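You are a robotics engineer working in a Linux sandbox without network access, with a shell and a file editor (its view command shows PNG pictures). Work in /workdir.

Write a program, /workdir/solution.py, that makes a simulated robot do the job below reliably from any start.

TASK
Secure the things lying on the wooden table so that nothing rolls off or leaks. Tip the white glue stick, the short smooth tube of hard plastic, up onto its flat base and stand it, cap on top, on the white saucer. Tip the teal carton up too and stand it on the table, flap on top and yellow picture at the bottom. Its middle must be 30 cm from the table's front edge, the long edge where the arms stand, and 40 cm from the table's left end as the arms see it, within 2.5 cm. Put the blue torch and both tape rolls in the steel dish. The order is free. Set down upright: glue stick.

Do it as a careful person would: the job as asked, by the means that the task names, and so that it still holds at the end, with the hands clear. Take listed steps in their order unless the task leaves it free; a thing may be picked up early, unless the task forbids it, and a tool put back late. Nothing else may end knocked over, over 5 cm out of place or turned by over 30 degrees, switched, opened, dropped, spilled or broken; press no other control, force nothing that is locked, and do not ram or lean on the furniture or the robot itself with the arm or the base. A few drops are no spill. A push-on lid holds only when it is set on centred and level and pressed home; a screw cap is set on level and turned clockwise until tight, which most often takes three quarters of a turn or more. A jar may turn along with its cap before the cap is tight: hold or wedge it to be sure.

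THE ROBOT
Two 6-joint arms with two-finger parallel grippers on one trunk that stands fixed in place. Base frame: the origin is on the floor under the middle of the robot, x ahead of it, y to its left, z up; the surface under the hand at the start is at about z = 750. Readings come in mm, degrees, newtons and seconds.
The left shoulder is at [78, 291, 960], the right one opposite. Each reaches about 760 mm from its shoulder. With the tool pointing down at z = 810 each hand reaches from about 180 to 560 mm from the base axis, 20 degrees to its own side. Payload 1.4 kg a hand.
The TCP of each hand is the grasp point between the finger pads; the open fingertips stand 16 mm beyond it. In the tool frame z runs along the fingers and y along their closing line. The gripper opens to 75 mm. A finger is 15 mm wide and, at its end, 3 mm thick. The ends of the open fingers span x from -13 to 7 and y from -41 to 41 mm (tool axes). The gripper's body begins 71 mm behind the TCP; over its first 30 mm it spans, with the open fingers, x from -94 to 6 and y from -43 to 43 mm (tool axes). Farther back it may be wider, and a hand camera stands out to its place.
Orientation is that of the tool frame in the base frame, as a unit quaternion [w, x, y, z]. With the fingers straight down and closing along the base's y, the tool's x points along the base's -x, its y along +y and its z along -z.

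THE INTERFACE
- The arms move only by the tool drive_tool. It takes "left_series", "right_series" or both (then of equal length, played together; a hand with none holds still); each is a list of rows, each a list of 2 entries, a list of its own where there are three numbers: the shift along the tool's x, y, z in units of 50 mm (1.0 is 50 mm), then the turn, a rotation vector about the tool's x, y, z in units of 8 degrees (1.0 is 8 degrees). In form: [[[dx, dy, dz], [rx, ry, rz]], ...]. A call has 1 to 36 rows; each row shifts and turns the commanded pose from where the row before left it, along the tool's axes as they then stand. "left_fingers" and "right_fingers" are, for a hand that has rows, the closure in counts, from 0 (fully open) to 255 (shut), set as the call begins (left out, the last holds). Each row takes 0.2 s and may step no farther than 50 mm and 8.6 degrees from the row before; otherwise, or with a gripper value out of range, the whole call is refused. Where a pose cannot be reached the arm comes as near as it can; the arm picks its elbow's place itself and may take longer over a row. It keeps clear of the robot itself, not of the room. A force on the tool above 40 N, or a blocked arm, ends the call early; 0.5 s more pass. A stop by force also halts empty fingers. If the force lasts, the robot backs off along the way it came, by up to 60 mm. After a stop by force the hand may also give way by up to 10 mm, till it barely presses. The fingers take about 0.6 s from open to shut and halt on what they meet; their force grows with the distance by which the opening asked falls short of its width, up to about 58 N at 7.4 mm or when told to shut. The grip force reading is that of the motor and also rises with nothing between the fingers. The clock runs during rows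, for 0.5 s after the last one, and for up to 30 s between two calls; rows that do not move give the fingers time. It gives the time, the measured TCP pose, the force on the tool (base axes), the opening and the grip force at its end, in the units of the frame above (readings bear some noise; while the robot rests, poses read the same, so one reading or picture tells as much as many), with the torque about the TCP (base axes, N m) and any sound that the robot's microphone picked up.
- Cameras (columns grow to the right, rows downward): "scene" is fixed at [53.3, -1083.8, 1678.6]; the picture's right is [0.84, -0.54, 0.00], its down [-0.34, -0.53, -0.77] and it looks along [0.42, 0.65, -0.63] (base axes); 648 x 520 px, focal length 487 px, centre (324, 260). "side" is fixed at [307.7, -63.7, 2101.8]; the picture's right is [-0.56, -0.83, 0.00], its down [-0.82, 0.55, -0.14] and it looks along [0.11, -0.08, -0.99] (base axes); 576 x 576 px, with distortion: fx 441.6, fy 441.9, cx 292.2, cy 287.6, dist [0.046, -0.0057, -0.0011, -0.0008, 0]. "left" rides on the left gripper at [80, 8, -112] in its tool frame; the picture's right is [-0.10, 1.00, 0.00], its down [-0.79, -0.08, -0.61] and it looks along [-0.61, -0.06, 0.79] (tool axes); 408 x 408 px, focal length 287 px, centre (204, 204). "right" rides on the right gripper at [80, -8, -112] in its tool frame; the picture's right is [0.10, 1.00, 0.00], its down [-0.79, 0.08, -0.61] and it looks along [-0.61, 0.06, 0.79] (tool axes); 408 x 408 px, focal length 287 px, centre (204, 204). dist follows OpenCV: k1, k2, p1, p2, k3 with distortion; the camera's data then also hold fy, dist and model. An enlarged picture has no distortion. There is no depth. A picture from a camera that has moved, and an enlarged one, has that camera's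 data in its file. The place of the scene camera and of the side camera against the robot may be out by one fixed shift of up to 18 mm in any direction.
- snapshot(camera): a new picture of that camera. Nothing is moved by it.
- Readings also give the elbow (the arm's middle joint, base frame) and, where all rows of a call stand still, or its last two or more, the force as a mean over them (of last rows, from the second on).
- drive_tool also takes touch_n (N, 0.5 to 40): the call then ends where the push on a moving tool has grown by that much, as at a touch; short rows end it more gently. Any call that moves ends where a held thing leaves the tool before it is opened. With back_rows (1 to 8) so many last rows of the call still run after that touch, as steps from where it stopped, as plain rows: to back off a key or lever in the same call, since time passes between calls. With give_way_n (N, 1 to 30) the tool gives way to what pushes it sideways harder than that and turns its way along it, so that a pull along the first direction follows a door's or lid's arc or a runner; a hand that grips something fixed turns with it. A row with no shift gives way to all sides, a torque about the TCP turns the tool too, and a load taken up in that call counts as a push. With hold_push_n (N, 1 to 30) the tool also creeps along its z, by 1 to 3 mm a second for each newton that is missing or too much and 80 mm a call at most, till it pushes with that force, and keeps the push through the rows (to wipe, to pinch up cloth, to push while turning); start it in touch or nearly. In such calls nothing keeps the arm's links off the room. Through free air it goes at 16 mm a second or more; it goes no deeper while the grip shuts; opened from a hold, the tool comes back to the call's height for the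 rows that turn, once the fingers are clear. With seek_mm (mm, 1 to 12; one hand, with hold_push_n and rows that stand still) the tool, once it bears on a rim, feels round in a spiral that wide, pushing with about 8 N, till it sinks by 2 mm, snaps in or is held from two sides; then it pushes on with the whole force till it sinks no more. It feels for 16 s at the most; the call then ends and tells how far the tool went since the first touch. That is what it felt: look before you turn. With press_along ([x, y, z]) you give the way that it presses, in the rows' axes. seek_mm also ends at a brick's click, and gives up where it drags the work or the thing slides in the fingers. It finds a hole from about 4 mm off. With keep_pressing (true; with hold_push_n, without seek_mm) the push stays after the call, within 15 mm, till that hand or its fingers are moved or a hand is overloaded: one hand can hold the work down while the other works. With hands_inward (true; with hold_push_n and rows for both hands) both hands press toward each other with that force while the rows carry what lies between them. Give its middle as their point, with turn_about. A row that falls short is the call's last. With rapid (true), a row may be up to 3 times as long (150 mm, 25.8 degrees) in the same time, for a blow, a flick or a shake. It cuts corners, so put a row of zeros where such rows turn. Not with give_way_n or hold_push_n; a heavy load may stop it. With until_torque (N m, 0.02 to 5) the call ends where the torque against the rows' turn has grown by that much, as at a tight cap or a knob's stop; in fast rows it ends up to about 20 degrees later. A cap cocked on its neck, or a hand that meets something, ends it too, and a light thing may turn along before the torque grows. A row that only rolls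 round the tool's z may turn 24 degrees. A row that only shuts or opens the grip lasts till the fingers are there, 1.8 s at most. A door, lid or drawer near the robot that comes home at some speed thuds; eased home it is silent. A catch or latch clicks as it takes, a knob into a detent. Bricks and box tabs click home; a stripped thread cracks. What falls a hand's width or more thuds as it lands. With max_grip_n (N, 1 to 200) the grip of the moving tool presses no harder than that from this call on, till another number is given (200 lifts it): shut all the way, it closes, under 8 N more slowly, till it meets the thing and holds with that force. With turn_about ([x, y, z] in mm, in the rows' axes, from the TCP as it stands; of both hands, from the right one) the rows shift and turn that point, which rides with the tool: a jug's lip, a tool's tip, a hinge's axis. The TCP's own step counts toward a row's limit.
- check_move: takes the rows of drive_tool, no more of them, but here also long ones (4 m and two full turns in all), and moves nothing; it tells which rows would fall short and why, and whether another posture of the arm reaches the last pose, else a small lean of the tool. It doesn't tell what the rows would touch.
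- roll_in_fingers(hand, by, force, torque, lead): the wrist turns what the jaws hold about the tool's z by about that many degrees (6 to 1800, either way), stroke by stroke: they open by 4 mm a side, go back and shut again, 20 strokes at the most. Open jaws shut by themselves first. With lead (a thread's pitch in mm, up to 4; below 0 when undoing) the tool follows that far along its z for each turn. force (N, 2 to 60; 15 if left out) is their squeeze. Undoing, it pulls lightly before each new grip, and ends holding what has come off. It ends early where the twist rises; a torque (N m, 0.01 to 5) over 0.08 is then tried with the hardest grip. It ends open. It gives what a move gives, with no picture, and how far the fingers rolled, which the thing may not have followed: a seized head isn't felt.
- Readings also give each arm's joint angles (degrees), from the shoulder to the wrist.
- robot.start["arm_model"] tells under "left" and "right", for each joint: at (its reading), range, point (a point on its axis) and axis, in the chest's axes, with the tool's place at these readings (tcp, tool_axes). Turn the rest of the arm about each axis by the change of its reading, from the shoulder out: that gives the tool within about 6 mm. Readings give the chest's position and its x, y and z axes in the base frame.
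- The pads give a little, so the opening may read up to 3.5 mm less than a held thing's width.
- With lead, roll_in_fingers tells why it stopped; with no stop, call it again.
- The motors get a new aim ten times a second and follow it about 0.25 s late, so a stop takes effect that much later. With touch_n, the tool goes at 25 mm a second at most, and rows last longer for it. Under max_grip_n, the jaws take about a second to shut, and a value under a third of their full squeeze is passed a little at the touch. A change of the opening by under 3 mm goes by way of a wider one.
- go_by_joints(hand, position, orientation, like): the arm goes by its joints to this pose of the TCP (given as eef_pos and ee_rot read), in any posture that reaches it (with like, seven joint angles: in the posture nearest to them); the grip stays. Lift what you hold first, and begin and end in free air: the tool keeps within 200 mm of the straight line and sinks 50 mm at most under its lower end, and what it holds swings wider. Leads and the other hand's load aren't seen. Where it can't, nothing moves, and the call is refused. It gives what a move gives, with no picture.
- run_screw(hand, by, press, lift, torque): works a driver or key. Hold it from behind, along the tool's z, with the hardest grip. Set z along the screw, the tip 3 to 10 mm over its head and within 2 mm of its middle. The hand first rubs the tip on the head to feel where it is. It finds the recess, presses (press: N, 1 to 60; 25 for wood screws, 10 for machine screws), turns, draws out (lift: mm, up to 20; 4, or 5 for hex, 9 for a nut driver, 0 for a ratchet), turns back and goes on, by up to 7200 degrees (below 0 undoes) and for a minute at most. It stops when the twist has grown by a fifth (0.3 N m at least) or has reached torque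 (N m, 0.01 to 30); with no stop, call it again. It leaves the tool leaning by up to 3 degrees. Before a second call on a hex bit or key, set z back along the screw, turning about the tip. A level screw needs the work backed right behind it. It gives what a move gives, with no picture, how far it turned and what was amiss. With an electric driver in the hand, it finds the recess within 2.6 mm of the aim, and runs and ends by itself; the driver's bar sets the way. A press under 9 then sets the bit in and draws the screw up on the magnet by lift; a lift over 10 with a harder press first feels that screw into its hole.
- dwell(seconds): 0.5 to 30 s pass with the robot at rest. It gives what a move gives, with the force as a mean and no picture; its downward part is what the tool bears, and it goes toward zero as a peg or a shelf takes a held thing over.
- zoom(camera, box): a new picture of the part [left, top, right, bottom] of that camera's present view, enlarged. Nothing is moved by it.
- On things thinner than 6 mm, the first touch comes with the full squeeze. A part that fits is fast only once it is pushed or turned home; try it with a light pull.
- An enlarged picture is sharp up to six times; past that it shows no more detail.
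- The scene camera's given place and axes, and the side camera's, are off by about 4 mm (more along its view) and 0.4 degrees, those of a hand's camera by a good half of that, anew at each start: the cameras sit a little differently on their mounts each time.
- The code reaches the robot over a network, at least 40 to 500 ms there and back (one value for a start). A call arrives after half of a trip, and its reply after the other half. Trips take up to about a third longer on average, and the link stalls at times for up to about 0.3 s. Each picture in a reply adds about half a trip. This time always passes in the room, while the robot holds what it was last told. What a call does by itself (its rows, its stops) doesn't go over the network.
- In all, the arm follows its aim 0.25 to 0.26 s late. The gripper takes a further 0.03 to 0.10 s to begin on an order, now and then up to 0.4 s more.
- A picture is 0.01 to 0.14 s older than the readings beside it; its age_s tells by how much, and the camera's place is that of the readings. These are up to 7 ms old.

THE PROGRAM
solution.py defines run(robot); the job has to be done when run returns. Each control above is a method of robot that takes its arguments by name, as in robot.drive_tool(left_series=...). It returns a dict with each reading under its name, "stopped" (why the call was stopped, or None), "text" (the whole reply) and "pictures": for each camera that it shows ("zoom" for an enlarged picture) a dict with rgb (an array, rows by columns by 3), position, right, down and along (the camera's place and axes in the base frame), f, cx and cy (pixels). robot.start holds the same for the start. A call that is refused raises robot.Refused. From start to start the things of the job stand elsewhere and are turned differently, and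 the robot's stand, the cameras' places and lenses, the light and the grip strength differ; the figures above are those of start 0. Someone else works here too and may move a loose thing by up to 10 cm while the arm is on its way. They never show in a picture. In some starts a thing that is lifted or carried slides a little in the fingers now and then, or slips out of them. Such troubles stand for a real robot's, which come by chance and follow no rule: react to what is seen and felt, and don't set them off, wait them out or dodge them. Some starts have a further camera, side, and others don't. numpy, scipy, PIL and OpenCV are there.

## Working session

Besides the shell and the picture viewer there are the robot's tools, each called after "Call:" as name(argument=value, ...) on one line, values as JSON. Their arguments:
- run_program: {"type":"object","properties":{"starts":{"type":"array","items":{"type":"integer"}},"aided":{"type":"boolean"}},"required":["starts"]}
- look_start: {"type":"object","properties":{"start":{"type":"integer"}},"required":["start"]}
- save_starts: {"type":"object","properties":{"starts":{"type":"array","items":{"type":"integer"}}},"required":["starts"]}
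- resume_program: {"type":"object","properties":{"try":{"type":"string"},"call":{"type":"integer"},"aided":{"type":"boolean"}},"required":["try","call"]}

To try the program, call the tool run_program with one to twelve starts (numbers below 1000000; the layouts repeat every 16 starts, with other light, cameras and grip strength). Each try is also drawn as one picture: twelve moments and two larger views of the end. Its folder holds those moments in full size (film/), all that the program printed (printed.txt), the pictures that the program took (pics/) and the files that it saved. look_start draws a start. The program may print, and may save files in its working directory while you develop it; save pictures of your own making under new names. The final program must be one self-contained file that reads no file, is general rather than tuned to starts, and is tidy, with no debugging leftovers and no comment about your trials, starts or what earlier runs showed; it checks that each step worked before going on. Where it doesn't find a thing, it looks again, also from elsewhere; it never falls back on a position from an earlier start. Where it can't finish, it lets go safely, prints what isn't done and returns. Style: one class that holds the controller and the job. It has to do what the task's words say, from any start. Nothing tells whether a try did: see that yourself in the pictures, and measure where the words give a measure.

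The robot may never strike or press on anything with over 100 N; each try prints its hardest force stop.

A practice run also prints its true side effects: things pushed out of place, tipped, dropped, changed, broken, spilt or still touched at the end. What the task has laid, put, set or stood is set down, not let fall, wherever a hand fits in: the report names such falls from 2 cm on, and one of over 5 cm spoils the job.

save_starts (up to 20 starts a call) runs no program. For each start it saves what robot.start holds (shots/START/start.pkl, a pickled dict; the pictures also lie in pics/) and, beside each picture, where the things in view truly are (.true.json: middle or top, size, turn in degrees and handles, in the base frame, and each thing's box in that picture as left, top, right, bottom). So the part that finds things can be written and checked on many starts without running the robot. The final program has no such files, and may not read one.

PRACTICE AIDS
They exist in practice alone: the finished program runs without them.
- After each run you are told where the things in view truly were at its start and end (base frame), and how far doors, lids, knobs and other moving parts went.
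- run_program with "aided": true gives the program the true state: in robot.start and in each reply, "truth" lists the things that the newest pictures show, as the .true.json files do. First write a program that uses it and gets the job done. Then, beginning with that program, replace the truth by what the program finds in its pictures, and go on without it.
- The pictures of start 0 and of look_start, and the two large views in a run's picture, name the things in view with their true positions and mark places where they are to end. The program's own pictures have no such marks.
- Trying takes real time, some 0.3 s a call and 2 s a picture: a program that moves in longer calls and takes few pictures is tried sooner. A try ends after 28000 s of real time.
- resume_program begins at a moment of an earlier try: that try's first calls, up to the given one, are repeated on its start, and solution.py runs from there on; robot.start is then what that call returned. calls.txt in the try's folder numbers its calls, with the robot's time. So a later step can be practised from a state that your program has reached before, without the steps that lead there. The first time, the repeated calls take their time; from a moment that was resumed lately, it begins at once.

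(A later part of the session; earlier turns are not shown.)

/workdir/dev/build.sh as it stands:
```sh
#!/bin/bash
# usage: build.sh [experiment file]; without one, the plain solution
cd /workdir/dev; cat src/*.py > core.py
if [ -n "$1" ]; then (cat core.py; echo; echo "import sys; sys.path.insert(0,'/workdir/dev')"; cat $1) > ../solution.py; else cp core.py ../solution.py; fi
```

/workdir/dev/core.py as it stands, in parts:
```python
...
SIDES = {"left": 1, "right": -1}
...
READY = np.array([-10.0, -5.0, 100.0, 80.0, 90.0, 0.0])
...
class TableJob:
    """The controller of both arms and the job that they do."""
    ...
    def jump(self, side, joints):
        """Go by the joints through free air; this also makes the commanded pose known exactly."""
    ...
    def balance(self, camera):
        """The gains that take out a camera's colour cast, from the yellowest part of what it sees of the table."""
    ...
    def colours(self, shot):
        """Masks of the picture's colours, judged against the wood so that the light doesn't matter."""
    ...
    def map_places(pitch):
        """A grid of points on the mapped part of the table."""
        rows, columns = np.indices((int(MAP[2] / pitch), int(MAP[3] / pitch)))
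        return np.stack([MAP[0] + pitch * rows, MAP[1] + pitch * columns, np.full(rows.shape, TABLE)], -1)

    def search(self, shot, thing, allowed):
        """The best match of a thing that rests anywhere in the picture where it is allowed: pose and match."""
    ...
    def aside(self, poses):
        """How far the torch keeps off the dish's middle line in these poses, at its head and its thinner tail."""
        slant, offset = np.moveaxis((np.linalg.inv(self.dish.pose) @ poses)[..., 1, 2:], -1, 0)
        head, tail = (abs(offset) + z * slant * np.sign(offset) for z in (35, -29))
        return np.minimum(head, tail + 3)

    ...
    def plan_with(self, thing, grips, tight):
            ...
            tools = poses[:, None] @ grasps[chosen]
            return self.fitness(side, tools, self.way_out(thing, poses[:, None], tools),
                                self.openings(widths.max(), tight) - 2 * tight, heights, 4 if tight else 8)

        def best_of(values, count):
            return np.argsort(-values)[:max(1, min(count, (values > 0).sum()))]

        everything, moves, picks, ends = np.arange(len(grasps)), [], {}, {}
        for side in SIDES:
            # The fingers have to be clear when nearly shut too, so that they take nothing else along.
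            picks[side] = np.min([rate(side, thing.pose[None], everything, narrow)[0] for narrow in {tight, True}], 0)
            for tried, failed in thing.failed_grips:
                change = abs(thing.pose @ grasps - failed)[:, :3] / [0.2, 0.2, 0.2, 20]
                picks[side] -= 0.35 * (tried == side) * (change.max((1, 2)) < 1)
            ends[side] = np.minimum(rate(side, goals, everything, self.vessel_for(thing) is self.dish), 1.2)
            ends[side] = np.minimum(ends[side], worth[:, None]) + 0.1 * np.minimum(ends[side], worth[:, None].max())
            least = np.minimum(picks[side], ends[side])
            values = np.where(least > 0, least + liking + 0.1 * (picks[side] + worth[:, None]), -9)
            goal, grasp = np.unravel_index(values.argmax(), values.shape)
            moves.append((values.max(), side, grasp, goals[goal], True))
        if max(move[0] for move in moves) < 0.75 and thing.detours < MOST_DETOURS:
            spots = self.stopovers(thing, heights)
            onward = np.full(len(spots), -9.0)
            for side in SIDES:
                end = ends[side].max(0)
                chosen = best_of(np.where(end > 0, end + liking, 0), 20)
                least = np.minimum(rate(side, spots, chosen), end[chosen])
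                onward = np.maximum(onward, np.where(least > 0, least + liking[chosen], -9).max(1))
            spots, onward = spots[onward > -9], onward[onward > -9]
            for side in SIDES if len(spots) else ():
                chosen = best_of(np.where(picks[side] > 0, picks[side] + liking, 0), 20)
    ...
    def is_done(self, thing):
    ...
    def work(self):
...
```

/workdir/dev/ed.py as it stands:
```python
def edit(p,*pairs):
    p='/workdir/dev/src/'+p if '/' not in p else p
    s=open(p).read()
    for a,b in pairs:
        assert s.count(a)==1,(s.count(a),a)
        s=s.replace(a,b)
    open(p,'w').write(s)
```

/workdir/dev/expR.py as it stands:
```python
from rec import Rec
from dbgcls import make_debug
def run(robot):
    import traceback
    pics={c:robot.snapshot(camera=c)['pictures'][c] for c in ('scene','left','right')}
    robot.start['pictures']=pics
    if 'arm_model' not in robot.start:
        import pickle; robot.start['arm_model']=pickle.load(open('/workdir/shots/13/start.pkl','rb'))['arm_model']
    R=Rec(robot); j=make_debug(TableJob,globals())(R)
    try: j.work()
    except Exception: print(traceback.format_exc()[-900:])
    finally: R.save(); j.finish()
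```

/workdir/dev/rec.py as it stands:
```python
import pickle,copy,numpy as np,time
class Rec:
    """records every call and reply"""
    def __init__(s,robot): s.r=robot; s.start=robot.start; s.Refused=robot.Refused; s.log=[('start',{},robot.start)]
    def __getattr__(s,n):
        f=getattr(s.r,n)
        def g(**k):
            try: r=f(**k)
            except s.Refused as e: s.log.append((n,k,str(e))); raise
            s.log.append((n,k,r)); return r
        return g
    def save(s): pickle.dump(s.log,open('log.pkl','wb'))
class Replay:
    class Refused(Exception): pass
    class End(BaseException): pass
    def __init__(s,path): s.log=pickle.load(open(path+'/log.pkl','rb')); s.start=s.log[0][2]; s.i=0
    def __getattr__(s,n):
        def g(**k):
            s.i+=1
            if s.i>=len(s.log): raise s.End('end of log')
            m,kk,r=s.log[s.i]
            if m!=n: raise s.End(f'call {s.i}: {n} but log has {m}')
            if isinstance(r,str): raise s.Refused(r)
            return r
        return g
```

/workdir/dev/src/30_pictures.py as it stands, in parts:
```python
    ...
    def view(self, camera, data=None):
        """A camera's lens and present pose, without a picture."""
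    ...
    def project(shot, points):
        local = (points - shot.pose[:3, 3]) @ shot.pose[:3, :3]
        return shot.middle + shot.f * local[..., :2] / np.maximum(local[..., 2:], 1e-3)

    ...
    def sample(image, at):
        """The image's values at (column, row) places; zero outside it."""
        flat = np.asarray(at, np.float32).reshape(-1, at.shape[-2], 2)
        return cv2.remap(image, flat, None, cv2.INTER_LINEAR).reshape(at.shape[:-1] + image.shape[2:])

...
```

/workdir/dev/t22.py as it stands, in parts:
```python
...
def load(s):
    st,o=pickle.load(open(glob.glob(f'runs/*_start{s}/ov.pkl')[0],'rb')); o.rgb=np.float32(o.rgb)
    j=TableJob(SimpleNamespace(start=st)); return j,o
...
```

```bash
cd /workdir; python - <<'EOF'
import glob,re
for f in sorted(glob.glob('runs/0[1234]*/dbg.txt')):
    L=open(f).read().split('\n'); out=[]; cur=None
    for l in L:
        m=re.search(r'\] (\w+) +(\w) (goal|stop) v([-\d.]+).*\[(.*)\]',l)
        if m:
            cur=[m.group(4),m.group(5).split()[-1]] if m.group(1)=='tape' and m.group(3)=='goal' else None
            if cur: out.append(cur)
        elif cur and 'close_in left' in l and 'None' not in l: cur.append('%.0f'%float(l.split()[-1]))
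        elif cur and 'RECOVER' in l: cur.append('R')
    if out: print(f[5:-8],out)
EOF
```

```text
010_start16 [['1.44', '769.', '-3'], ['1.04', '769.', '-3']]
010_start17 [['1.34', '769.', '-1'], ['1.33', '769.', 'R'], ['1.28', '769.', 'R'], ['1.28', '769.', '-2']]
010_start18 [['1.44', '769.', '-1'], ['0.59', '780.', '-7']]
010_start19 [['1.33', '769.', '-3'], ['1.34', '769.', '-0']]
011_start20 [['1.34', '769.', '-1'], ['1.22', '769.', '3']]
011_start21 [['1.28', '769.', '-1'], ['0.64', '777.', '-5']]
011_start22 [['1.34', '769.', '-1'], ['1.31', '769.', '-1']]
011_start23 [['1.38', '769.', '-4'], ['0.85', '777.', '-5']]
011_start24 [['1.34', '769.', '1'], ['1.34', '769.', '2']]
011_start25 [['1.34', '769.', '2'], ['1.31', '769.', '2']]
012_start26 [['1.34', '769.', 'R'], ['1.34', '769.', 'R'], ['1.34', '769.', 'R'], ['1.05', '769.', 'R'], ['1.05', '769.', 'R'], ['1.05', '769.', 'R'], ['0.90', '769.', '1'], ['0.54', '784.', '0']]
012_start27 [['1.42', '769.', '-7'], ['1.44', '769.', '-4']]
012_start28 [['1.33', '769.', '-1'], ['1.34', '769.', '-0']]
012_start29 [['1.27', '769.', '1'], ['0.47', '782.', '-6']]
012_start30 [['1.39', '769.', '-7'], ['1.31', '769.', '3']]
012_start31 [['1.32', '769.', '2'], ['1.21', '769.', '-3']]
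018_start104 [['1.32', '769.', '-1']]
019_start104 [['0.72', '776.', '-9'], ['0.46', '770.', '-3']]
019_start106 [['0.88', '769.', '-3'], ['0.45', '776.', '-2']]
019_start107 [['1.44', '769.', '-6'], ['1.28', '769.', '-2']]
019_start108 [['1.30', '769.', '-4'], ['1.27', '769.', '-2']]
019_start109 [['1.14', '769.', '-3'], ['0.49', '779.', '-14']]
019_start110 [['1.31', '769.', '-4'], ['0.59', '781.', '-16']]
020_start112 [['1.11', '769.', '-2'], ['0.84', '776.', '-7']]
020_start113 [['1.27', '769.', '-4'], ['0.66', '782.', '-15']]
020_start114 [['1.42', '769.', '-2'], ['1.29', '769.', '-2']]
020_start115 [['0.67', '769.', '-2'], ['0.50', '782.', '2']]
020_start116 [['1.26', '769.', '2'], ['1.00', '769.', '-7']]
020_start117 [['1.25', '769.', '-4'], ['1.10', '769.', '-2']]
020_start118 [['1.31', '769.', '-1'], ['1.33', '769.', '-3']]
021_start111 [['1.32', '766.', '-1'], ['1.19', '766.', '1']]
021_start119 [['1.10', '766.', '-1'], ['0.47', '766.', '2']]
021_start120 [['1.32', '766.', '-2'], ['1.02', '766.', '5']]
021_start121 [['1.27', '766.', '-0'], ['1.32', '766.', '2']]
021_start122 [['0.79', '766.', '2'], ['0.91', '766.', '2']]
021_start123 [['1.25', '766.', '-4'], ['1.32', '766.', '0']]
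025_start533333 [['0.90', '766.', '0'], ['0.45', '766.', '-0']]
025_start83342 [['1.13', '766.', '-3'], ['0.58', '775.', '-9']]
028_start128 [['1.21', '766.', '-1'], ['1.16', '766.', '2']]
028_start131 [['0.55', '770.', '-10'], ['0.45', '766.', '-3']]
028_start132 [['1.27', '766.', '1'], ['0.63', '766.', '1']]
028_start141 [['0.88', '766.', '-3'], ['0.61', '773.', '-6']]
029_start130 [['1.44', '766.', '1'], ['1.44', '766.', '1']]
029_start134 [['1.44', '766.', '-3'], ['1.44', '766.', '-0']]
029_start137 [['1.44', '766.', '-1'], ['1.44', '766.', '-0']]
029_start139 [['1.44', '766.', '-6'], ['1.38', '766.', '-4']]
030_start142 [['1.30', '766.', '-2'], ['1.09', '766.', '-2']]
030_start147 [['1.00', '766.', '-0'], ['1.17', '766.', 'R'], ['1.14', '766.', '2']]
030_start149 [['0.56', '766.', '-3'], ['0.44', '766.', '-3']]
030_start151 [['1.19', '766.', '-4'], ['0.92', '766.', '-2']]
030_start156 [['1.29', '766.', '-4'], ['0.86', '766.', '-2']]
030_start83342 [['0.49', '766.', '-5'], ['0.61', '766.', '1']]
035_start800013 [['0.72', '766.', '-3'], ['0.47', '766.', '-3']]
038_start471236 [['0.58', '766.', '-0'], ['0.52', '766.', '-1']]
040_start160 [['1.42', '766.', '-1'], ['1.42', '766.', '-0']]
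040_start162 [['1.44', '766.', '1'], ['1.44', '766.', '-3']]
040_start164 [['1.44', '766.', '-2'], ['1.20', '766.', '-6']]
040_start172 [['1.40', '766.', '-5'], ['1.43', '766.', '-5']]
040_start174 [['0.67', '766.', 'R'], ['0.65', '766.', '-11']]
041_start163 [['1.44', '766.', '-4'], ['1.43', '766.', '-1']]
041_start172 [['1.40', '766.', '-1'], ['1.44', '766.', '-3']]
042_start160 [['1.44', '766.', '-4']]
042_start163 [['1.44', '766.', '-1'], ['1.43', '766.', '-6']]
042_start164 [['1.44', '766.', '-2'], ['1.21', '766.', '-1']]
042_start172 [['1.40', '766.', '-2'], ['1.44', '766.', '0']]
048_start160 [['1.32', '766.', '-3'], ['1.19', '766.', '-1']]
048_start162 [['0.92', '766.', '1'], ['0.90', '766.', '2']]
048_start163 [['0.95', '766.', '-2'], ['0.50', '777.', '-11']]
048_start164 [['0.48', '766.', '4'], ['1.32', '766.', '-1']]
048_start172 [['1.28', '766.', '-2'], ['1.06', '766.', '-2']]
048_start278506 [['0.78', '766.', '4'], ['0.42', '777.', '20', 'R', '-1'], ['0.26', '782.', '6']]
```

Call:
resume_program(try="048_start278506", call=150)

```text
start 278506: the program crashed; ended at 283 s after 3 calls; force stops 0; side effects: none; picture: runs/049_start278506/film.png
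truly, at the start (base frame, mm): glue stick middle [263.0, 118.0, 760.0], turned -90.0 degrees; saucer top [500.0, 227.0, 755.0], turned 46.0 degrees; cough syrup carton middle [350.0, 1.0, 771.0], turned 0.0 degrees; table top top [665.0, -250.0, 750.0], turned -90.0 degrees; pocket torch middle [259.0, 241.0, 767.0], turned -178.0 degrees; dressing dish top [360.0, -321.0, 754.0], turned -36.0 degrees; plaster tape roll middle [217.0, 54.0, 762.0], turned -91.0 degrees; plaster tape roll middle [214.0, -244.0, 762.0], turned -109.0 degrees; carton flap middle [350.0, 73.0, 771.0], turned to -0.0 degrees (shut 0.0, open 88.0); glue stick cap middle [231.0, 118.0, 760.0], turned -90.0 degrees; steel dressing dish middle [360.0, -321.0, 769.0], turned -36.0 degrees; saucer middle [500.0, 227.0, 759.0], turned 46.0 degrees; long wrapped bandage middle [516.0, -266.0, 762.0]; red latch middle [710.0, -113.0, 848.0], turned to 0.0 degrees (shut 0.0, open 70.0); long gauze roll middle [668.0, 90.0, 763.0]; torn foil wrapper middle [612.0, -319.0, 753.0]
truly, at the end (base frame, mm): glue stick middle [263.0, 118.0, 760.0], turned -90.0 degrees; saucer top [500.0, 227.0, 755.0], turned 46.0 degrees; cough syrup carton middle [350.0, 1.0, 771.0], turned 0.0 degrees; table top top [665.0, -250.0, 750.0], turned -90.0 degrees; pocket torch middle [367.0, -317.0, 771.0], turned 143.0 degrees; dressing dish top [358.0, -322.0, 754.0], turned -31.0 degrees; plaster tape roll middle [326.0, -330.0, 766.0], turned -33.0 degrees; plaster tape roll middle [214.0, -244.0, 762.0], turned -109.0 degrees
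truly, parts that move: carton flap turns from 0 (shut) to 88 (open) degrees: -0 at the start, -0 to -0 on the way, -0 at the end; red latch turns from 0 (shut) to 70 (open) degrees: 0 at the start, 0 to 0 on the way, 0 at the end; clear case lid turns from 0 (shut) to 95 (open) degrees: -0 at the start, -0 to -0 on the way, -0 at the end; first-aid box lid turns from 0 (shut) to 90 (open) degrees: -0 at the start, -0 to -0 on the way, -0 at the end
Traceback (most recent call last):
  File "solution.py", line 1592, in run
    R=Rec(robot); j=make_debug(TableJob,globals())(R)
                    ~~~~~~~~~~~~~~~~~~~~~~~~~~~~~~^^^
  File "/workdir/dev/dbgcls.py", line 8, in __init__
    s.lines=[]; s.n=0; s.t0=time.process_time(); s.insearch=False; s.states=[]; super().__init__(r)
                                                                                ~~~~~~~~~~~~~~~~^^^
  File "solution.py", line 126, in __init__
    self.gains = {camera: self.balance(camera) for camera in ("scene", *SIDES)}
                          ~~~~~~~~~~~~^^^^^^^^
  File "solution.py", line 395, in balance
    gains = WOOD / np.median(colours[yellowness >= np.percentile(yellowness, 75)], 0)
                                                   ~~~~~~~~~~~~~^^^^^^^^^^^^^^^^
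IndexError: index -1 is out of bounds for axis 0 with size 0
```

```bash
cd /workdir/dev; cat src/30_pictures.py src/40_calib.py
```

```text
    # ---------------------------------------------------------------- pictures

    def picture(self, camera, box=None):
        """An enlarged picture of a camera, with the camera's corrected pose."""
        height, width = self.robot.start["pictures"][camera]["rgb"].shape[:2]
        box = np.clip([0, 0, width, height] if box is None else box, 0, [width, height] * 2)
        data = self.ask(self.robot.zoom, camera=camera, box=[int(edge) for edge in box])["pictures"]["zoom"]
        shot = self.view(camera, data)
        shot.rgb = np.float32(data["rgb"] * self.gains[camera])
        return shot

    def balance(self, camera):
        """The gains that take out a camera's colour cast, from the yellowest part of what it sees of the table."""
        rgb = cv2.GaussianBlur(np.float32(self.robot.start["pictures"][camera]["rgb"]), (0, 0), 1)
        colours = self.sample(rgb, self.project(self.view(camera), self.map_places(6)))
        colours = colours[colours.any(-1)]
        yellowness = colours[:, :2].sum(1) / (colours[:, 2] + 10)
        gains = WOOD / np.median(colours[yellowness >= np.percentile(yellowness, 75)], 0)
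        return gains / gains[1]

    def view(self, camera, data=None):
        """A camera's lens and present pose, without a picture."""
        data = self.robot.start["pictures"][camera] if data is None else data
        shot = SimpleNamespace(camera=camera, size=np.array(data["rgb"].shape[1::-1]), f=data["f"],
                               middle=np.array([data["cx"], data["cy"]]) - 0.5)
        if camera in SIDES:
            shot.joints = self.joints(camera)
        else:
            shot.stated = self.camera_pose(data["position"], data["right"], data["along"])
        self.place_camera(shot)
        return shot

    def place_camera(self, shot):
        if shot.camera in SIDES:
            shot.pose = self.tool_at(shot.camera, shot.joints) @ self.mount(shot.camera)
        else:
            shot.pose = self.nudge(shot.stated, self.camera_error * (shot.camera == "scene"))

    @staticmethod
    def project(shot, points):
        local = (points - shot.pose[:3, 3]) @ shot.pose[:3, :3]
        return shot.middle + shot.f * local[..., :2] / np.maximum(local[..., 2:], 1e-3)

    @staticmethod
    def hit(camera, rays, height=TABLE):
        """Where rays, given in a camera's axes, meet a level plane."""
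        rays = rays @ np.swapaxes(camera[..., :3, :3], -1, -2)
        origin = camera[..., None, :3, 3]
        return origin + rays * (height - origin[..., 2:]) / rays[..., 2:]

    @staticmethod
    def sample(image, at):
        """The image's values at (column, row) places; zero outside it."""
        flat = np.asarray(at, np.float32).reshape(-1, at.shape[-2], 2)
        return cv2.remap(image, flat, None, cv2.INTER_LINEAR).reshape(at.shape[:-1] + image.shape[2:])

    @staticmethod
    def from_above(shot, image, corner, shape, pitch=1.0, height=TABLE):
        """An image of the shot redrawn on a level plane, with rows along x and columns along y."""
        lens = np.array([[shot.f, 0, shot.middle[0]], [0, shot.f, shot.middle[1]], [0, 0, 1]])
        warp = lens @ shot.pose[:3, :3].T @ np.c_[pitch * Y, pitch * X, np.r_[corner, height] - shot.pose[:3, 3]]
        out = cv2.warpPerspective(image, warp, shape[::-1], flags=cv2.INTER_LINEAR | cv2.WARP_INVERSE_MAP)
        out[warp[2, 0] * np.arange(shape[1]) + warp[2, 1] * np.arange(shape[0])[:, None] + warp[2, 2] <= 0] = 0
        return out

    @staticmethod
    def blur(image, mask, sigma):
        """A blur that takes in the masked pixels only."""
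        return cv2.GaussianBlur(image * mask, (0, 0), sigma) / (cv2.GaussianBlur(mask, (0, 0), sigma) + 1e-6)

    @staticmethod
    def is_wood(rgb):
        red, green, blue = cv2.split(cv2.GaussianBlur(rgb, (0, 0), 1))
        return (blue < 0.76 * green) & (red > 0.82 * green) & (red < 1.45 * green) & (green > 10)

    def survey(self, camera="scene"):
        """Enlarged pictures of the working part of the table, joined into one of even brightness."""
        whole = self.view(camera)
        grid = np.stack(np.meshgrid(np.linspace(170, 730, 15), np.linspace(-480, 450, 24), [TABLE]), -1).reshape(-1, 3)
        spots = self.project(whole, grid)
        low, high = np.clip([spots.min(0), spots.max(0)], 0, whole.size).astype(int)
        scale = np.clip(1.25 * np.linalg.norm(whole.pose[:3, 3] - [450, 0, TABLE]) / whole.f, 2, 4)
        tile = (whole.size / scale).astype(int)
        counts = np.maximum(np.ceil((high - low - 8) / (tile - 8)), 1).astype(int)
        joined = SimpleNamespace(**vars(whole))
        joined.f, joined.middle = whole.f * scale, (whole.middle - low) * scale
        joined.size = ((high - low) * scale).astype(int)
        total, weight = np.zeros((*joined.size[::-1], 3), np.float32), np.zeros(joined.size[::-1], np.float32)
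        for top in np.linspace(low[1], max(high[1] - tile[1], 0), counts[1]):
            for left in np.linspace(low[0], max(high[0] - tile[0], 0), counts[0]):
                if not np.all((spots > [left, top]) & (spots < tile + [left, top]), axis=1).any():
                    continue
                shot = self.picture(camera, [left, top, left + tile[0], top + tile[1]])
                ratio = joined.f / shot.f
                warp = np.c_[ratio * np.eye(2), joined.middle - ratio * shot.middle]
                fade = np.minimum.outer(*[np.minimum(np.arange(n), np.arange(n)[::-1]) for n in shot.size[::-1]])
                fade = cv2.warpAffine(np.clip(fade - 1, 0, 20).astype(np.float32), warp, tuple(joined.size))
                rgb = cv2.warpAffine(shot.rgb, warp, tuple(joined.size), flags=cv2.INTER_CUBIC)
                shared = (fade > 0) & (weight > 0)
                if shared.sum() > 200:
                    rgb *= (total[shared] / weight[shared, None]).sum() / rgb[shared].sum()
                total += rgb * fade[..., None]
                weight += fade
        joined.rgb = np.maximum(total, 0) / np.maximum(weight, 1e-6)[..., None]
        return joined

    # ---------------------------------------------------------------- calibration on the wood's grain

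    def grain_of(self, shot, corner, shape, pitch, sigma):
        """The wood's grain seen from above, band-passed and of even contrast, and where there is wood."""
        rgb = self.from_above(shot, shot.rgb, corner, shape, pitch)
        rim = 2 * int(4.5 / pitch) + 1
        mask = cv2.erode(self.is_wood(rgb).astype(np.float32), np.ones((rim, rim)))
        light = np.log(rgb[..., 0] + rgb[..., 1] + 1e-3)
        band = (self.blur(light, mask, sigma / pitch) - self.blur(light, mask, 3 * sigma / pitch)) * mask
        return band / np.sqrt(self.blur(band * band, mask, 8 / pitch) + 1e-5), cv2.erode(mask, np.ones((3, 3)))

    def map_grain(self):
        """Keep the grain, coarse and fine, with its slopes, as the map that the hand cameras are placed on."""
        self.grain = []
        for sigma in (2.0, 1.2):
            band, mask = self.grain_of(self.overview, MAP[:2], MAP[2:], 1.0, sigma)
            self.grain.append(cv2.merge([band, *np.gradient(band), mask]))

    def on_map(self, image, points):
        return self.sample(image, points[..., 1::-1] - MAP[1::-1])

    def grain_points(self, shot, pitch, sigma):
        """Shuffled points of the grain in a hand's picture: rays, values, slopes along y, and lines' headings."""
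        origin = shot.pose[:3, 3]
        reach = np.clip(1.5 * (origin[2] - TABLE), 280, 420)
        size = int(2 * reach / pitch)
        band, mask = self.grain_of(shot, origin[:2] - reach, (size, size), pitch, sigma)
        cells = np.argwhere(mask > 0)
        cells = np.random.default_rng(0).permutation(cells[np.hypot(*(cells * pitch - reach).T) < reach])[:20000]
        points = np.c_[origin[:2] - reach + cells * pitch, np.full(len(cells), TABLE)]
        slope_x, slope_y = np.gradient(band, pitch)
        heading = (cv2.GaussianBlur(part * mask, (0, 0), 8 / pitch)[tuple(cells.T)]
                   for part in (slope_x ** 2 - slope_y ** 2, 2 * slope_x * slope_y, slope_x ** 2 + slope_y ** 2))
        cosine, sine, energy = heading
        return ((points - origin) @ shot.pose[:3, :3], band[tuple(cells.T)], slope_y[tuple(cells.T)],
                (cosine + 1j * sine) / (energy + 1e-9))

    def settle_on_grain(self, camera, rays, values, layer, rounds, damping=0.01):
        """Refine a camera's pose until its grain lies on the map's; returns the pose and their correlation."""
        for _ in range(rounds):
            points = self.hit(camera, rays)
            arms = points - camera[:3, 3]
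            found = self.on_map(layer, points)
            slope = np.c_[found[:, 1:3], -(found[:, 1:3] * arms[:, :2]).sum(1) / arms[:, 2]]
            rates = np.c_[slope, np.radians(np.cross(arms, slope))]
            seen = found[:, 3] > 0.99
            misfit = values - found[:, 0]
            weighted = rates * (0.1 * seen / (1 + misfit ** 2))[:, None]
            camera = self.nudge(camera, 1.5 * np.linalg.solve(weighted.T @ rates + damping * np.eye(6),
                                                              weighted.T @ misfit))
        ours, theirs = values[seen], found[seen, 0]
        return camera, (ours @ theirs) / np.sqrt((ours @ ours) * (theirs @ theirs) + 1e-9) * (seen.mean() > 0.3)

    def search_grain(self, shot):
        """Bring a hand camera that may be several degrees off near its true pose."""
        rays, _, _, heading = (part[:1500] for part in self.grain_points(shot, 1.5, 1.3))
        if len(rays) < 1500:
            return
        rays = rays @ shot.pose[:3, :3].T
        lever = np.linalg.inv(self.mount(shot.camera))

        def turned(camera, turn):
            return self.nudge(camera @ lever, np.r_[0, 0, 0, turn]) @ np.linalg.inv(lever)

        def crooked(lean):
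            line = np.array([lean[0], 1, lean[1]]) - rays * lean[1] / rays[:, 2:]
            return np.r_[abs(heading) ** 3 * (np.arctan2(-line[:, 0], line[:, 1]) - np.angle(heading) / 2), lean * 0.05]

        # The grain runs along the table, which gives two angles; the third, the height and x are searched.
        lean = least_squares(crooked, [0, 0], loss="cauchy", f_scale=0.02).x
        shot.pose = turned(shot.pose, np.degrees([-lean[1], 0, lean[0]]))
        rays, values, _, _ = self.grain_points(shot, 2.0, 2.0)
        band = np.ascontiguousarray(self.grain[0][..., 0])
        trials = []
        for pitch in range(-9, 10):
            for rise in range(-20, 21, 4):
                cameras = self.pose(np.arange(-30, 31, 2)[:, None] * X + rise * Z) @ turned(shot.pose, pitch * Y)
                fits = self.on_map(band, self.hit(cameras, rays[:800])) @ values[:800]
                trials.append((fits.max(), cameras[fits.argmax()]))
        trials.sort(key=lambda trial: -trial[0])
        shot.pose = max((self.settle_on_grain(camera, rays[:2000], values[:2000], self.grain[0], 8, 0.3)
                         for _, camera in trials[:12]), key=lambda result: result[1])[0]

    def locate_camera(self, shot):
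        """Find a hand camera's true pose from the grain and note what it tells; returns whether that succeeded."""
        rays, values, _, _ = self.grain_points(shot, 2.0, 2.0)
        if len(rays) < 1500:
            return False
        shot.pose = self.settle_on_grain(shot.pose, rays[:3000], values[:3000], self.grain[0], 8, 0.3)[0]
        rays, values, slopes, _ = self.grain_points(shot, 1.2, 1.2)
        if len(rays) < 5000:
            return False
        camera = self.settle_on_grain(shot.pose, rays[:5000], values[:5000], self.grain[1], 6)[0]
        # Only scratches and specks tell the place along the grain.
        shifts = np.arange(-35, 36)
        cameras, specks = self.pose(shifts[:, None] * Y) @ camera, np.ascontiguousarray(self.grain[1][..., 2])
        fits = np.array([self.on_map(specks, self.hit(camera, rays)) @ slopes for camera in cameras])
        best = fits.argmax()
        shot.pose, match = self.settle_on_grain(cameras[best], rays, values, self.grain[1], 10)
        shot.rays = rays[:40]
        points = self.hit(shot.pose, shot.rays)
        shot.seen = (points - self.overview.pose[:3, 3]) @ self.overview.pose[:3, :3]
        # How shifts of those points, each across the grain and all together along it, tell the tool's error.
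        mount = self.mount(shot.camera)
        nudged = self.nudge(shot.pose @ np.linalg.inv(mount), np.diag([0.8] * 3 + [0.15] * 3)) @ mount
        shot.gain = np.linalg.pinv(self.shifts_on_grain(self.hit(nudged, shot.rays) - points))
        return match > 0.55 and fits[best] > 1.6 * fits[abs(shifts - shifts[best]) > 6].max()

    @staticmethod
    def shifts_on_grain(shifts):
        return np.concatenate([shifts[..., 0], shifts[..., 1].mean(-1, keepdims=True)], -1)

    def learn_from(self, shot, search=False):
        """Place a hand's picture on the map and, if that works, add it to the calibration of its arm."""
        self.place_camera(shot)
        if search:
            self.search_grain(shot)
        if not self.locate_camera(shot):
            return False
        self.sights.append(shot)
        self.fit_errors([shot.camera])
        return True

    def find_fingertips(self, side, shots):
        """The rays to the open fingers' tips, which are the part of all these pictures that is never wood."""
        stack = np.array([shot.rgb for shot in shots])
        yellow = np.sort((stack @ [1, 1, -2]).astype(np.float32), 0)[-2]
        shot = SimpleNamespace(**{**vars(shots[0]), "pose": self.mount(side, USUAL_ERRORS)})
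        for tip in FINGERTIPS:
            left, top = self.project(shot, tip).astype(int) - 16
            part = cv2.resize(yellow[top:top + 40, left:left + 32], None, fx=4, fy=4, interpolation=cv2.INTER_CUBIC)
            labels = cv2.connectedComponents(np.uint8(part < (np.median(part[:16]) + np.percentile(part, 4)) / 2))[1]
            rows, columns = np.nonzero(labels == np.bincount(labels.ravel(), minlength=2)[1:].argmax() + 1)
            end = columns[rows < rows.min(initial=999) + 8]
            if len(end) and rows.min() > 8 and np.ptp(end) < 36:
                spot = np.array([left + (end.mean() + 0.5) / 4, top + rows.min() / 4]) - 0.5
                self.fingertips[side].append((tip, (spot - shot.middle) / shot.f))

    def fit_errors(self, sides, camera_too=False):
        """Fit the joints' zeros, the shoulders' places and the cameras' mounts, and if asked the overview's camera."""
        stacks = [[np.array([getattr(shot, name) for shot in self.sights if shot.camera == side])
                   for name in ("joints", "rays", "seen", "gain")] for side in sides]

        def misfit(values):
            parts = [values[-6:] / ([10.0] * 3 + [0.4] * 3)]
            above = self.nudge(self.overview.stated, values[-6:]) if camera_too else self.overview.pose
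            for side, errors, (joints, rays, seen, gain) in zip(sides, np.split(values[:-6], len(sides)), stacks):
                mount = self.mount(side, errors)
                shifts = self.hit(self.tool_at(side, joints, errors) @ mount, rays) - self.hit(above, seen)
                parts.append((errors - USUAL_ERRORS) / ERRORS_SPREAD)
                parts.append((self.shifts_on_grain(shifts)[:, None] @ gain).ravel())
                for tip, ray in self.fingertips[side]:
                    local = (tip - mount[:3, 3]) @ mount[:3, :3]
                    parts.append((local[:2] / local[2] - ray) / 0.002)
            return np.concatenate(parts)

        start = np.concatenate([self.errors[side] for side in sides] + [self.camera_error])
        values = least_squares(misfit, start, loss="soft_l1", f_scale=2, x_scale="jac", ftol=1e-4).x
        self.errors.update(zip(sides, np.split(values[:-6], len(sides))))
        if camera_too:
            self.camera_error = values[-6:]
            self.place_camera(self.overview)

    def looking_down(self, at, lean=0.0, heading=0.0):
        """The tool at a place, leaning forward from straight down and then turned about the vertical."""
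        return self.pose(at, heading * Z) @ self.pose(turn=(180 - lean) * Y)

    def calibrate(self):
        """Look at the table from several postures of each arm and learn the arms' and the overview's errors."""
        self.map_grain()
        for side, sign in SIDES.items():
            self.follow(side, READY)
            shots, placed = [], 0
            # If too few pictures can be placed, sharper ones are taken from a little farther out.
            for again, (x, y, z, lean, heading) in product((False, True), LOOKOUTS):
                if again and placed > 3:
                    break
                target = self.looking_down([x, sign * (y + 30 * again), z], lean, sign * heading)
                self.follow(side, self.inverse(side, target)[0])
                shots.append(self.survey(side) if again else self.picture(side))
                placed += placed > 1 and self.learn_from(shots[-1]) or self.learn_from(shots[-1], search=True)
            self.follow(side, [READY, PARKED])
            if placed < 3:
                raise self.Trouble(f"the {side} hand's camera can't be placed over the table")
            self.find_fingertips(side, shots[:len(LOOKOUTS)])
        self.fit_errors(list(SIDES), camera_too=True)
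        self.map_grain()
        for shot in self.sights:
            self.place_camera(shot)
        self.sights = list(filter(self.locate_camera, self.sights))
        self.fit_errors(list(SIDES), camera_too=True)
```

```bash
cd /workdir/dev; cat > e1.py <<'EOF'
from ed import edit
edit('30_pictures.py',
("""        colours = colours[colours.any(-1)]
""","""        colours = colours[colours.any(-1)]
        if len(colours) < 500:
            return np.ones(3)
"""))
EOF
PYTHONPATH=. python e1.py; ./build.sh expR.py; cd ..; python - <<'EOF'
import sys,glob; sys.path.insert(0,'dev')
from t21 import *
np.set_printoptions(precision=2)
N=[];G=[]
for f in glob.glob('shots/*/start.pkl'):
    d=pickle.load(open(f,'rb')); j=TableJob(SimpleNamespace(start=d))
    n=[]
    for c in ('scene','left','right'):
        col=j.sample(np.float32(d['pictures'][c]['rgb']),j.project(j.view(c),j.map_places(6))); n.append(col.any(-1).sum()); G.append(j.gains[c])
    N.append(n)
print(len(N),np.min(N,0),np.min(G,0),np.max(G,0))
EOF
```

```text
136 [17045  7982  9017] [0.72 1.   0.91] [1.12 1.   1.23]
```

Call:
resume_program(try="048_start278506", call=150)

```text
start 278506: the program ran to its end; ended at 376 s after 70 calls; force stops 0; side effects: none; picture: runs/050_start278506/film.png
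truly, at the start (base frame, mm): glue stick middle [263.0, 118.0, 760.0], turned -90.0 degrees; saucer top [500.0, 227.0, 755.0], turned 46.0 degrees; cough syrup carton middle [350.0, 1.0, 771.0], turned 0.0 degrees; table top top [665.0, -250.0, 750.0], turned -90.0 degrees; pocket torch middle [259.0, 241.0, 767.0], turned -178.0 degrees; dressing dish top [360.0, -321.0, 754.0], turned -36.0 degrees; plaster tape roll middle [217.0, 54.0, 762.0], turned -91.0 degrees; plaster tape roll middle [214.0, -244.0, 762.0], turned -109.0 degrees; carton flap middle [350.0, 73.0, 771.0], turned to -0.0 degrees (shut 0.0, open 88.0); glue stick cap middle [231.0, 118.0, 760.0], turned -90.0 degrees; steel dressing dish middle [360.0, -321.0, 769.0], turned -36.0 degrees; saucer middle [500.0, 227.0, 759.0], turned 46.0 degrees; long wrapped bandage middle [516.0, -266.0, 762.0]; red latch middle [710.0, -113.0, 848.0], turned to 0.0 degrees (shut 0.0, open 70.0); long gauze roll middle [668.0, 90.0, 763.0]; torn foil wrapper middle [612.0, -319.0, 753.0]
truly, at the end (base frame, mm): glue stick middle [263.0, 118.0, 760.0], turned -90.0 degrees; saucer top [500.0, 227.0, 755.0], turned 46.0 degrees; cough syrup carton middle [350.0, 1.0, 771.0], turned 0.0 degrees; table top top [665.0, -250.0, 750.0], turned -90.0 degrees; pocket torch middle [367.0, -317.0, 771.0], turned 143.0 degrees; dressing dish top [358.0, -322.0, 754.0], turned -31.0 degrees; plaster tape roll middle [326.0, -330.0, 766.0], turned -33.0 degrees; plaster tape roll middle [214.0, -244.0, 762.0], turned -109.0 degrees
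truly, parts that move: carton flap turns from 0 (shut) to 88 (open) degrees: -0 at the start, -0 to -0 on the way, -0 at the end; red latch turns from 0 (shut) to 70 (open) degrees: 0 at the start, 0 to 0 on the way, 0 at the end; torch switch slides from 0 (shut) to 8 (open) mm: -0 at the start, -0 to -0 on the way, -0 at the end; clear case lid turns from 0 (shut) to 95 (open) degrees: -0 at the start, -0 to -0 on the way, -0 at the end; first-aid box lid turns from 0 (shut) to 90 (open) degrees: -0 at the start, -0 to -0 on the way, -0 at the end; red carry handle turns from 0 (shut) to 90 (open) degrees: -0 at the start, -0 to -0 on the way, -0 at the end
Giving up: the left hand's camera can't be placed over the table.
Not done: torch, tape roll, tape roll, carton, glue stick.
```

```bash
cd /workdir/dev; python - <<'EOF'
s=open('expR.py').read()
s=s.replace("    try: j.work()\n","""    for side in SIDES:
        j.jump(side,READY); pics[side]=robot.snapshot(camera=side)['pictures'][side]; j.gains[side]=j.balance(side)
    import os
    if os.path.exists('/tmp/force_fail'):
        plan=j.next_move; first=[1]
        def nm():
            if first:
                first.pop()
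                for r in j.rolls:
                    if not j.is_done(r): r.failed_goals.append(j.plan(r).goal)
                print('aside',j.aside(j.torch.pose))
            return plan()
        j.next_move=nm
    try: j.work()
""")
open('expR.py','w').write(s)
EOF
touch /tmp/force_fail; ./build.sh expR.py
```

```text
(no output)
```

Call:
resume_program(try="048_start278506", call=150)

```text
start 278506: the program ran to its end; ended at 819 s after 300 calls; force stops 0; side effects: none; picture: runs/051_start278506/film.png
truly, at the start (base frame, mm): glue stick middle [263.0, 118.0, 760.0], turned -90.0 degrees; saucer top [500.0, 227.0, 755.0], turned 46.0 degrees; cough syrup carton middle [350.0, 1.0, 771.0], turned 0.0 degrees; table top top [665.0, -250.0, 750.0], turned -90.0 degrees; pocket torch middle [259.0, 241.0, 767.0], turned -178.0 degrees; dressing dish top [360.0, -321.0, 754.0], turned -36.0 degrees; plaster tape roll middle [217.0, 54.0, 762.0], turned -91.0 degrees; plaster tape roll middle [214.0, -244.0, 762.0], turned -109.0 degrees; carton flap middle [350.0, 73.0, 771.0], turned to -0.0 degrees (shut 0.0, open 88.0); glue stick cap middle [231.0, 118.0, 760.0], turned -90.0 degrees; steel dressing dish middle [360.0, -321.0, 769.0], turned -36.0 degrees; saucer middle [500.0, 227.0, 759.0], turned 46.0 degrees; long wrapped bandage middle [516.0, -266.0, 762.0]; red latch middle [710.0, -113.0, 848.0], turned to 0.0 degrees (shut 0.0, open 70.0); long gauze roll middle [668.0, 90.0, 763.0]; torn foil wrapper middle [612.0, -319.0, 753.0]
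truly, at the end (base frame, mm): glue stick middle [499.0, 228.0, 791.0], turned 114.0 degrees; saucer top [500.0, 227.0, 755.0], turned 46.0 degrees; cough syrup carton middle [496.0, -43.0, 821.0], turned -110.0 degrees; table top top [665.0, -250.0, 750.0], turned -90.0 degrees; pocket torch middle [364.0, -314.0, 771.0], turned 151.0 degrees; dressing dish top [358.0, -324.0, 754.0], turned -32.0 degrees; plaster tape roll middle [325.0, -331.0, 766.0], turned -34.0 degrees; plaster tape roll middle [373.0, -359.0, 766.0], turned 21.0 degrees
truly, parts that move: carton flap turns from 0 (shut) to 88 (open) degrees: -0 at the start, -0 to -0 on the way, -0 at the end; red latch turns from 0 (shut) to 70 (open) degrees: 0 at the start, 0 to 0 on the way, 0 at the end; torch switch slides from 0 (shut) to 8 (open) mm: -0 at the start, -0 to -0 on the way, 0 at the end; clear case lid turns from 0 (shut) to 95 (open) degrees: -0 at the start, -0 to -0 on the way, -0 at the end; first-aid box lid turns from 0 (shut) to 90 (open) degrees: -0 at the start, -0 to -0 on the way, -0 at the end
corner [196.4 349.  750. ] 0.02 sights 12
overview lost ['torch']
aside 9.773343802309174
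torch r goal v1.43 lean 13>13 [ 366. -317.  771.]
propped [ 364.8 -322.6  775.8] [-0.81, 0.59, 0.04] 0.53 1.6s
propped [ 364.8 -322.6  775.8] [-0.81, 0.59, 0.04] 0.53 1.6s
Trouble: the torch isn't where it was.
torch r goal v1.37 lean 28>28 [ 366. -317.  771.]
propped [ 365.5 -322.1  774.5] [-0.82, 0.57, 0.06] 0.49 2.3s
propped [ 365.5 -322.1  774.5] [-0.82, 0.57, 0.06] 0.49 2.0s
Trouble: the torch isn't where it was.
torch r goal v1.21 lean 2>2 [ 363. -315.  771.]
tape  r stop v0.89 lean 0>0 [ 267. -191.  762.]
tape  r goal v1.29 lean 15>15 [ 369. -362.  766.]
carto r goal v1.28 lean 5>85 [497. -51. 821.]
glue  l stop v0.89 lean 0>0 [327. 109. 760.]
glue  r goal v1.36 lean 30>60 [500. 224. 796.]
overview lost ['glue stick']
saucer (array([500., 227., 796.]), array([0., 0., 1.])) 0.97
All is done.
```

```bash
cd /workdir/dev; rm -f /tmp/force_fail; ./build.sh; cp core.py core38.py; awk 'length>120' core.py; cmp core.py ../solution.py; tail -5 ../solution.py
```

```text
        print(f"Not done: {undone}." if undone else "All is done.")


def run(robot):
    TableJob(robot).work()
```

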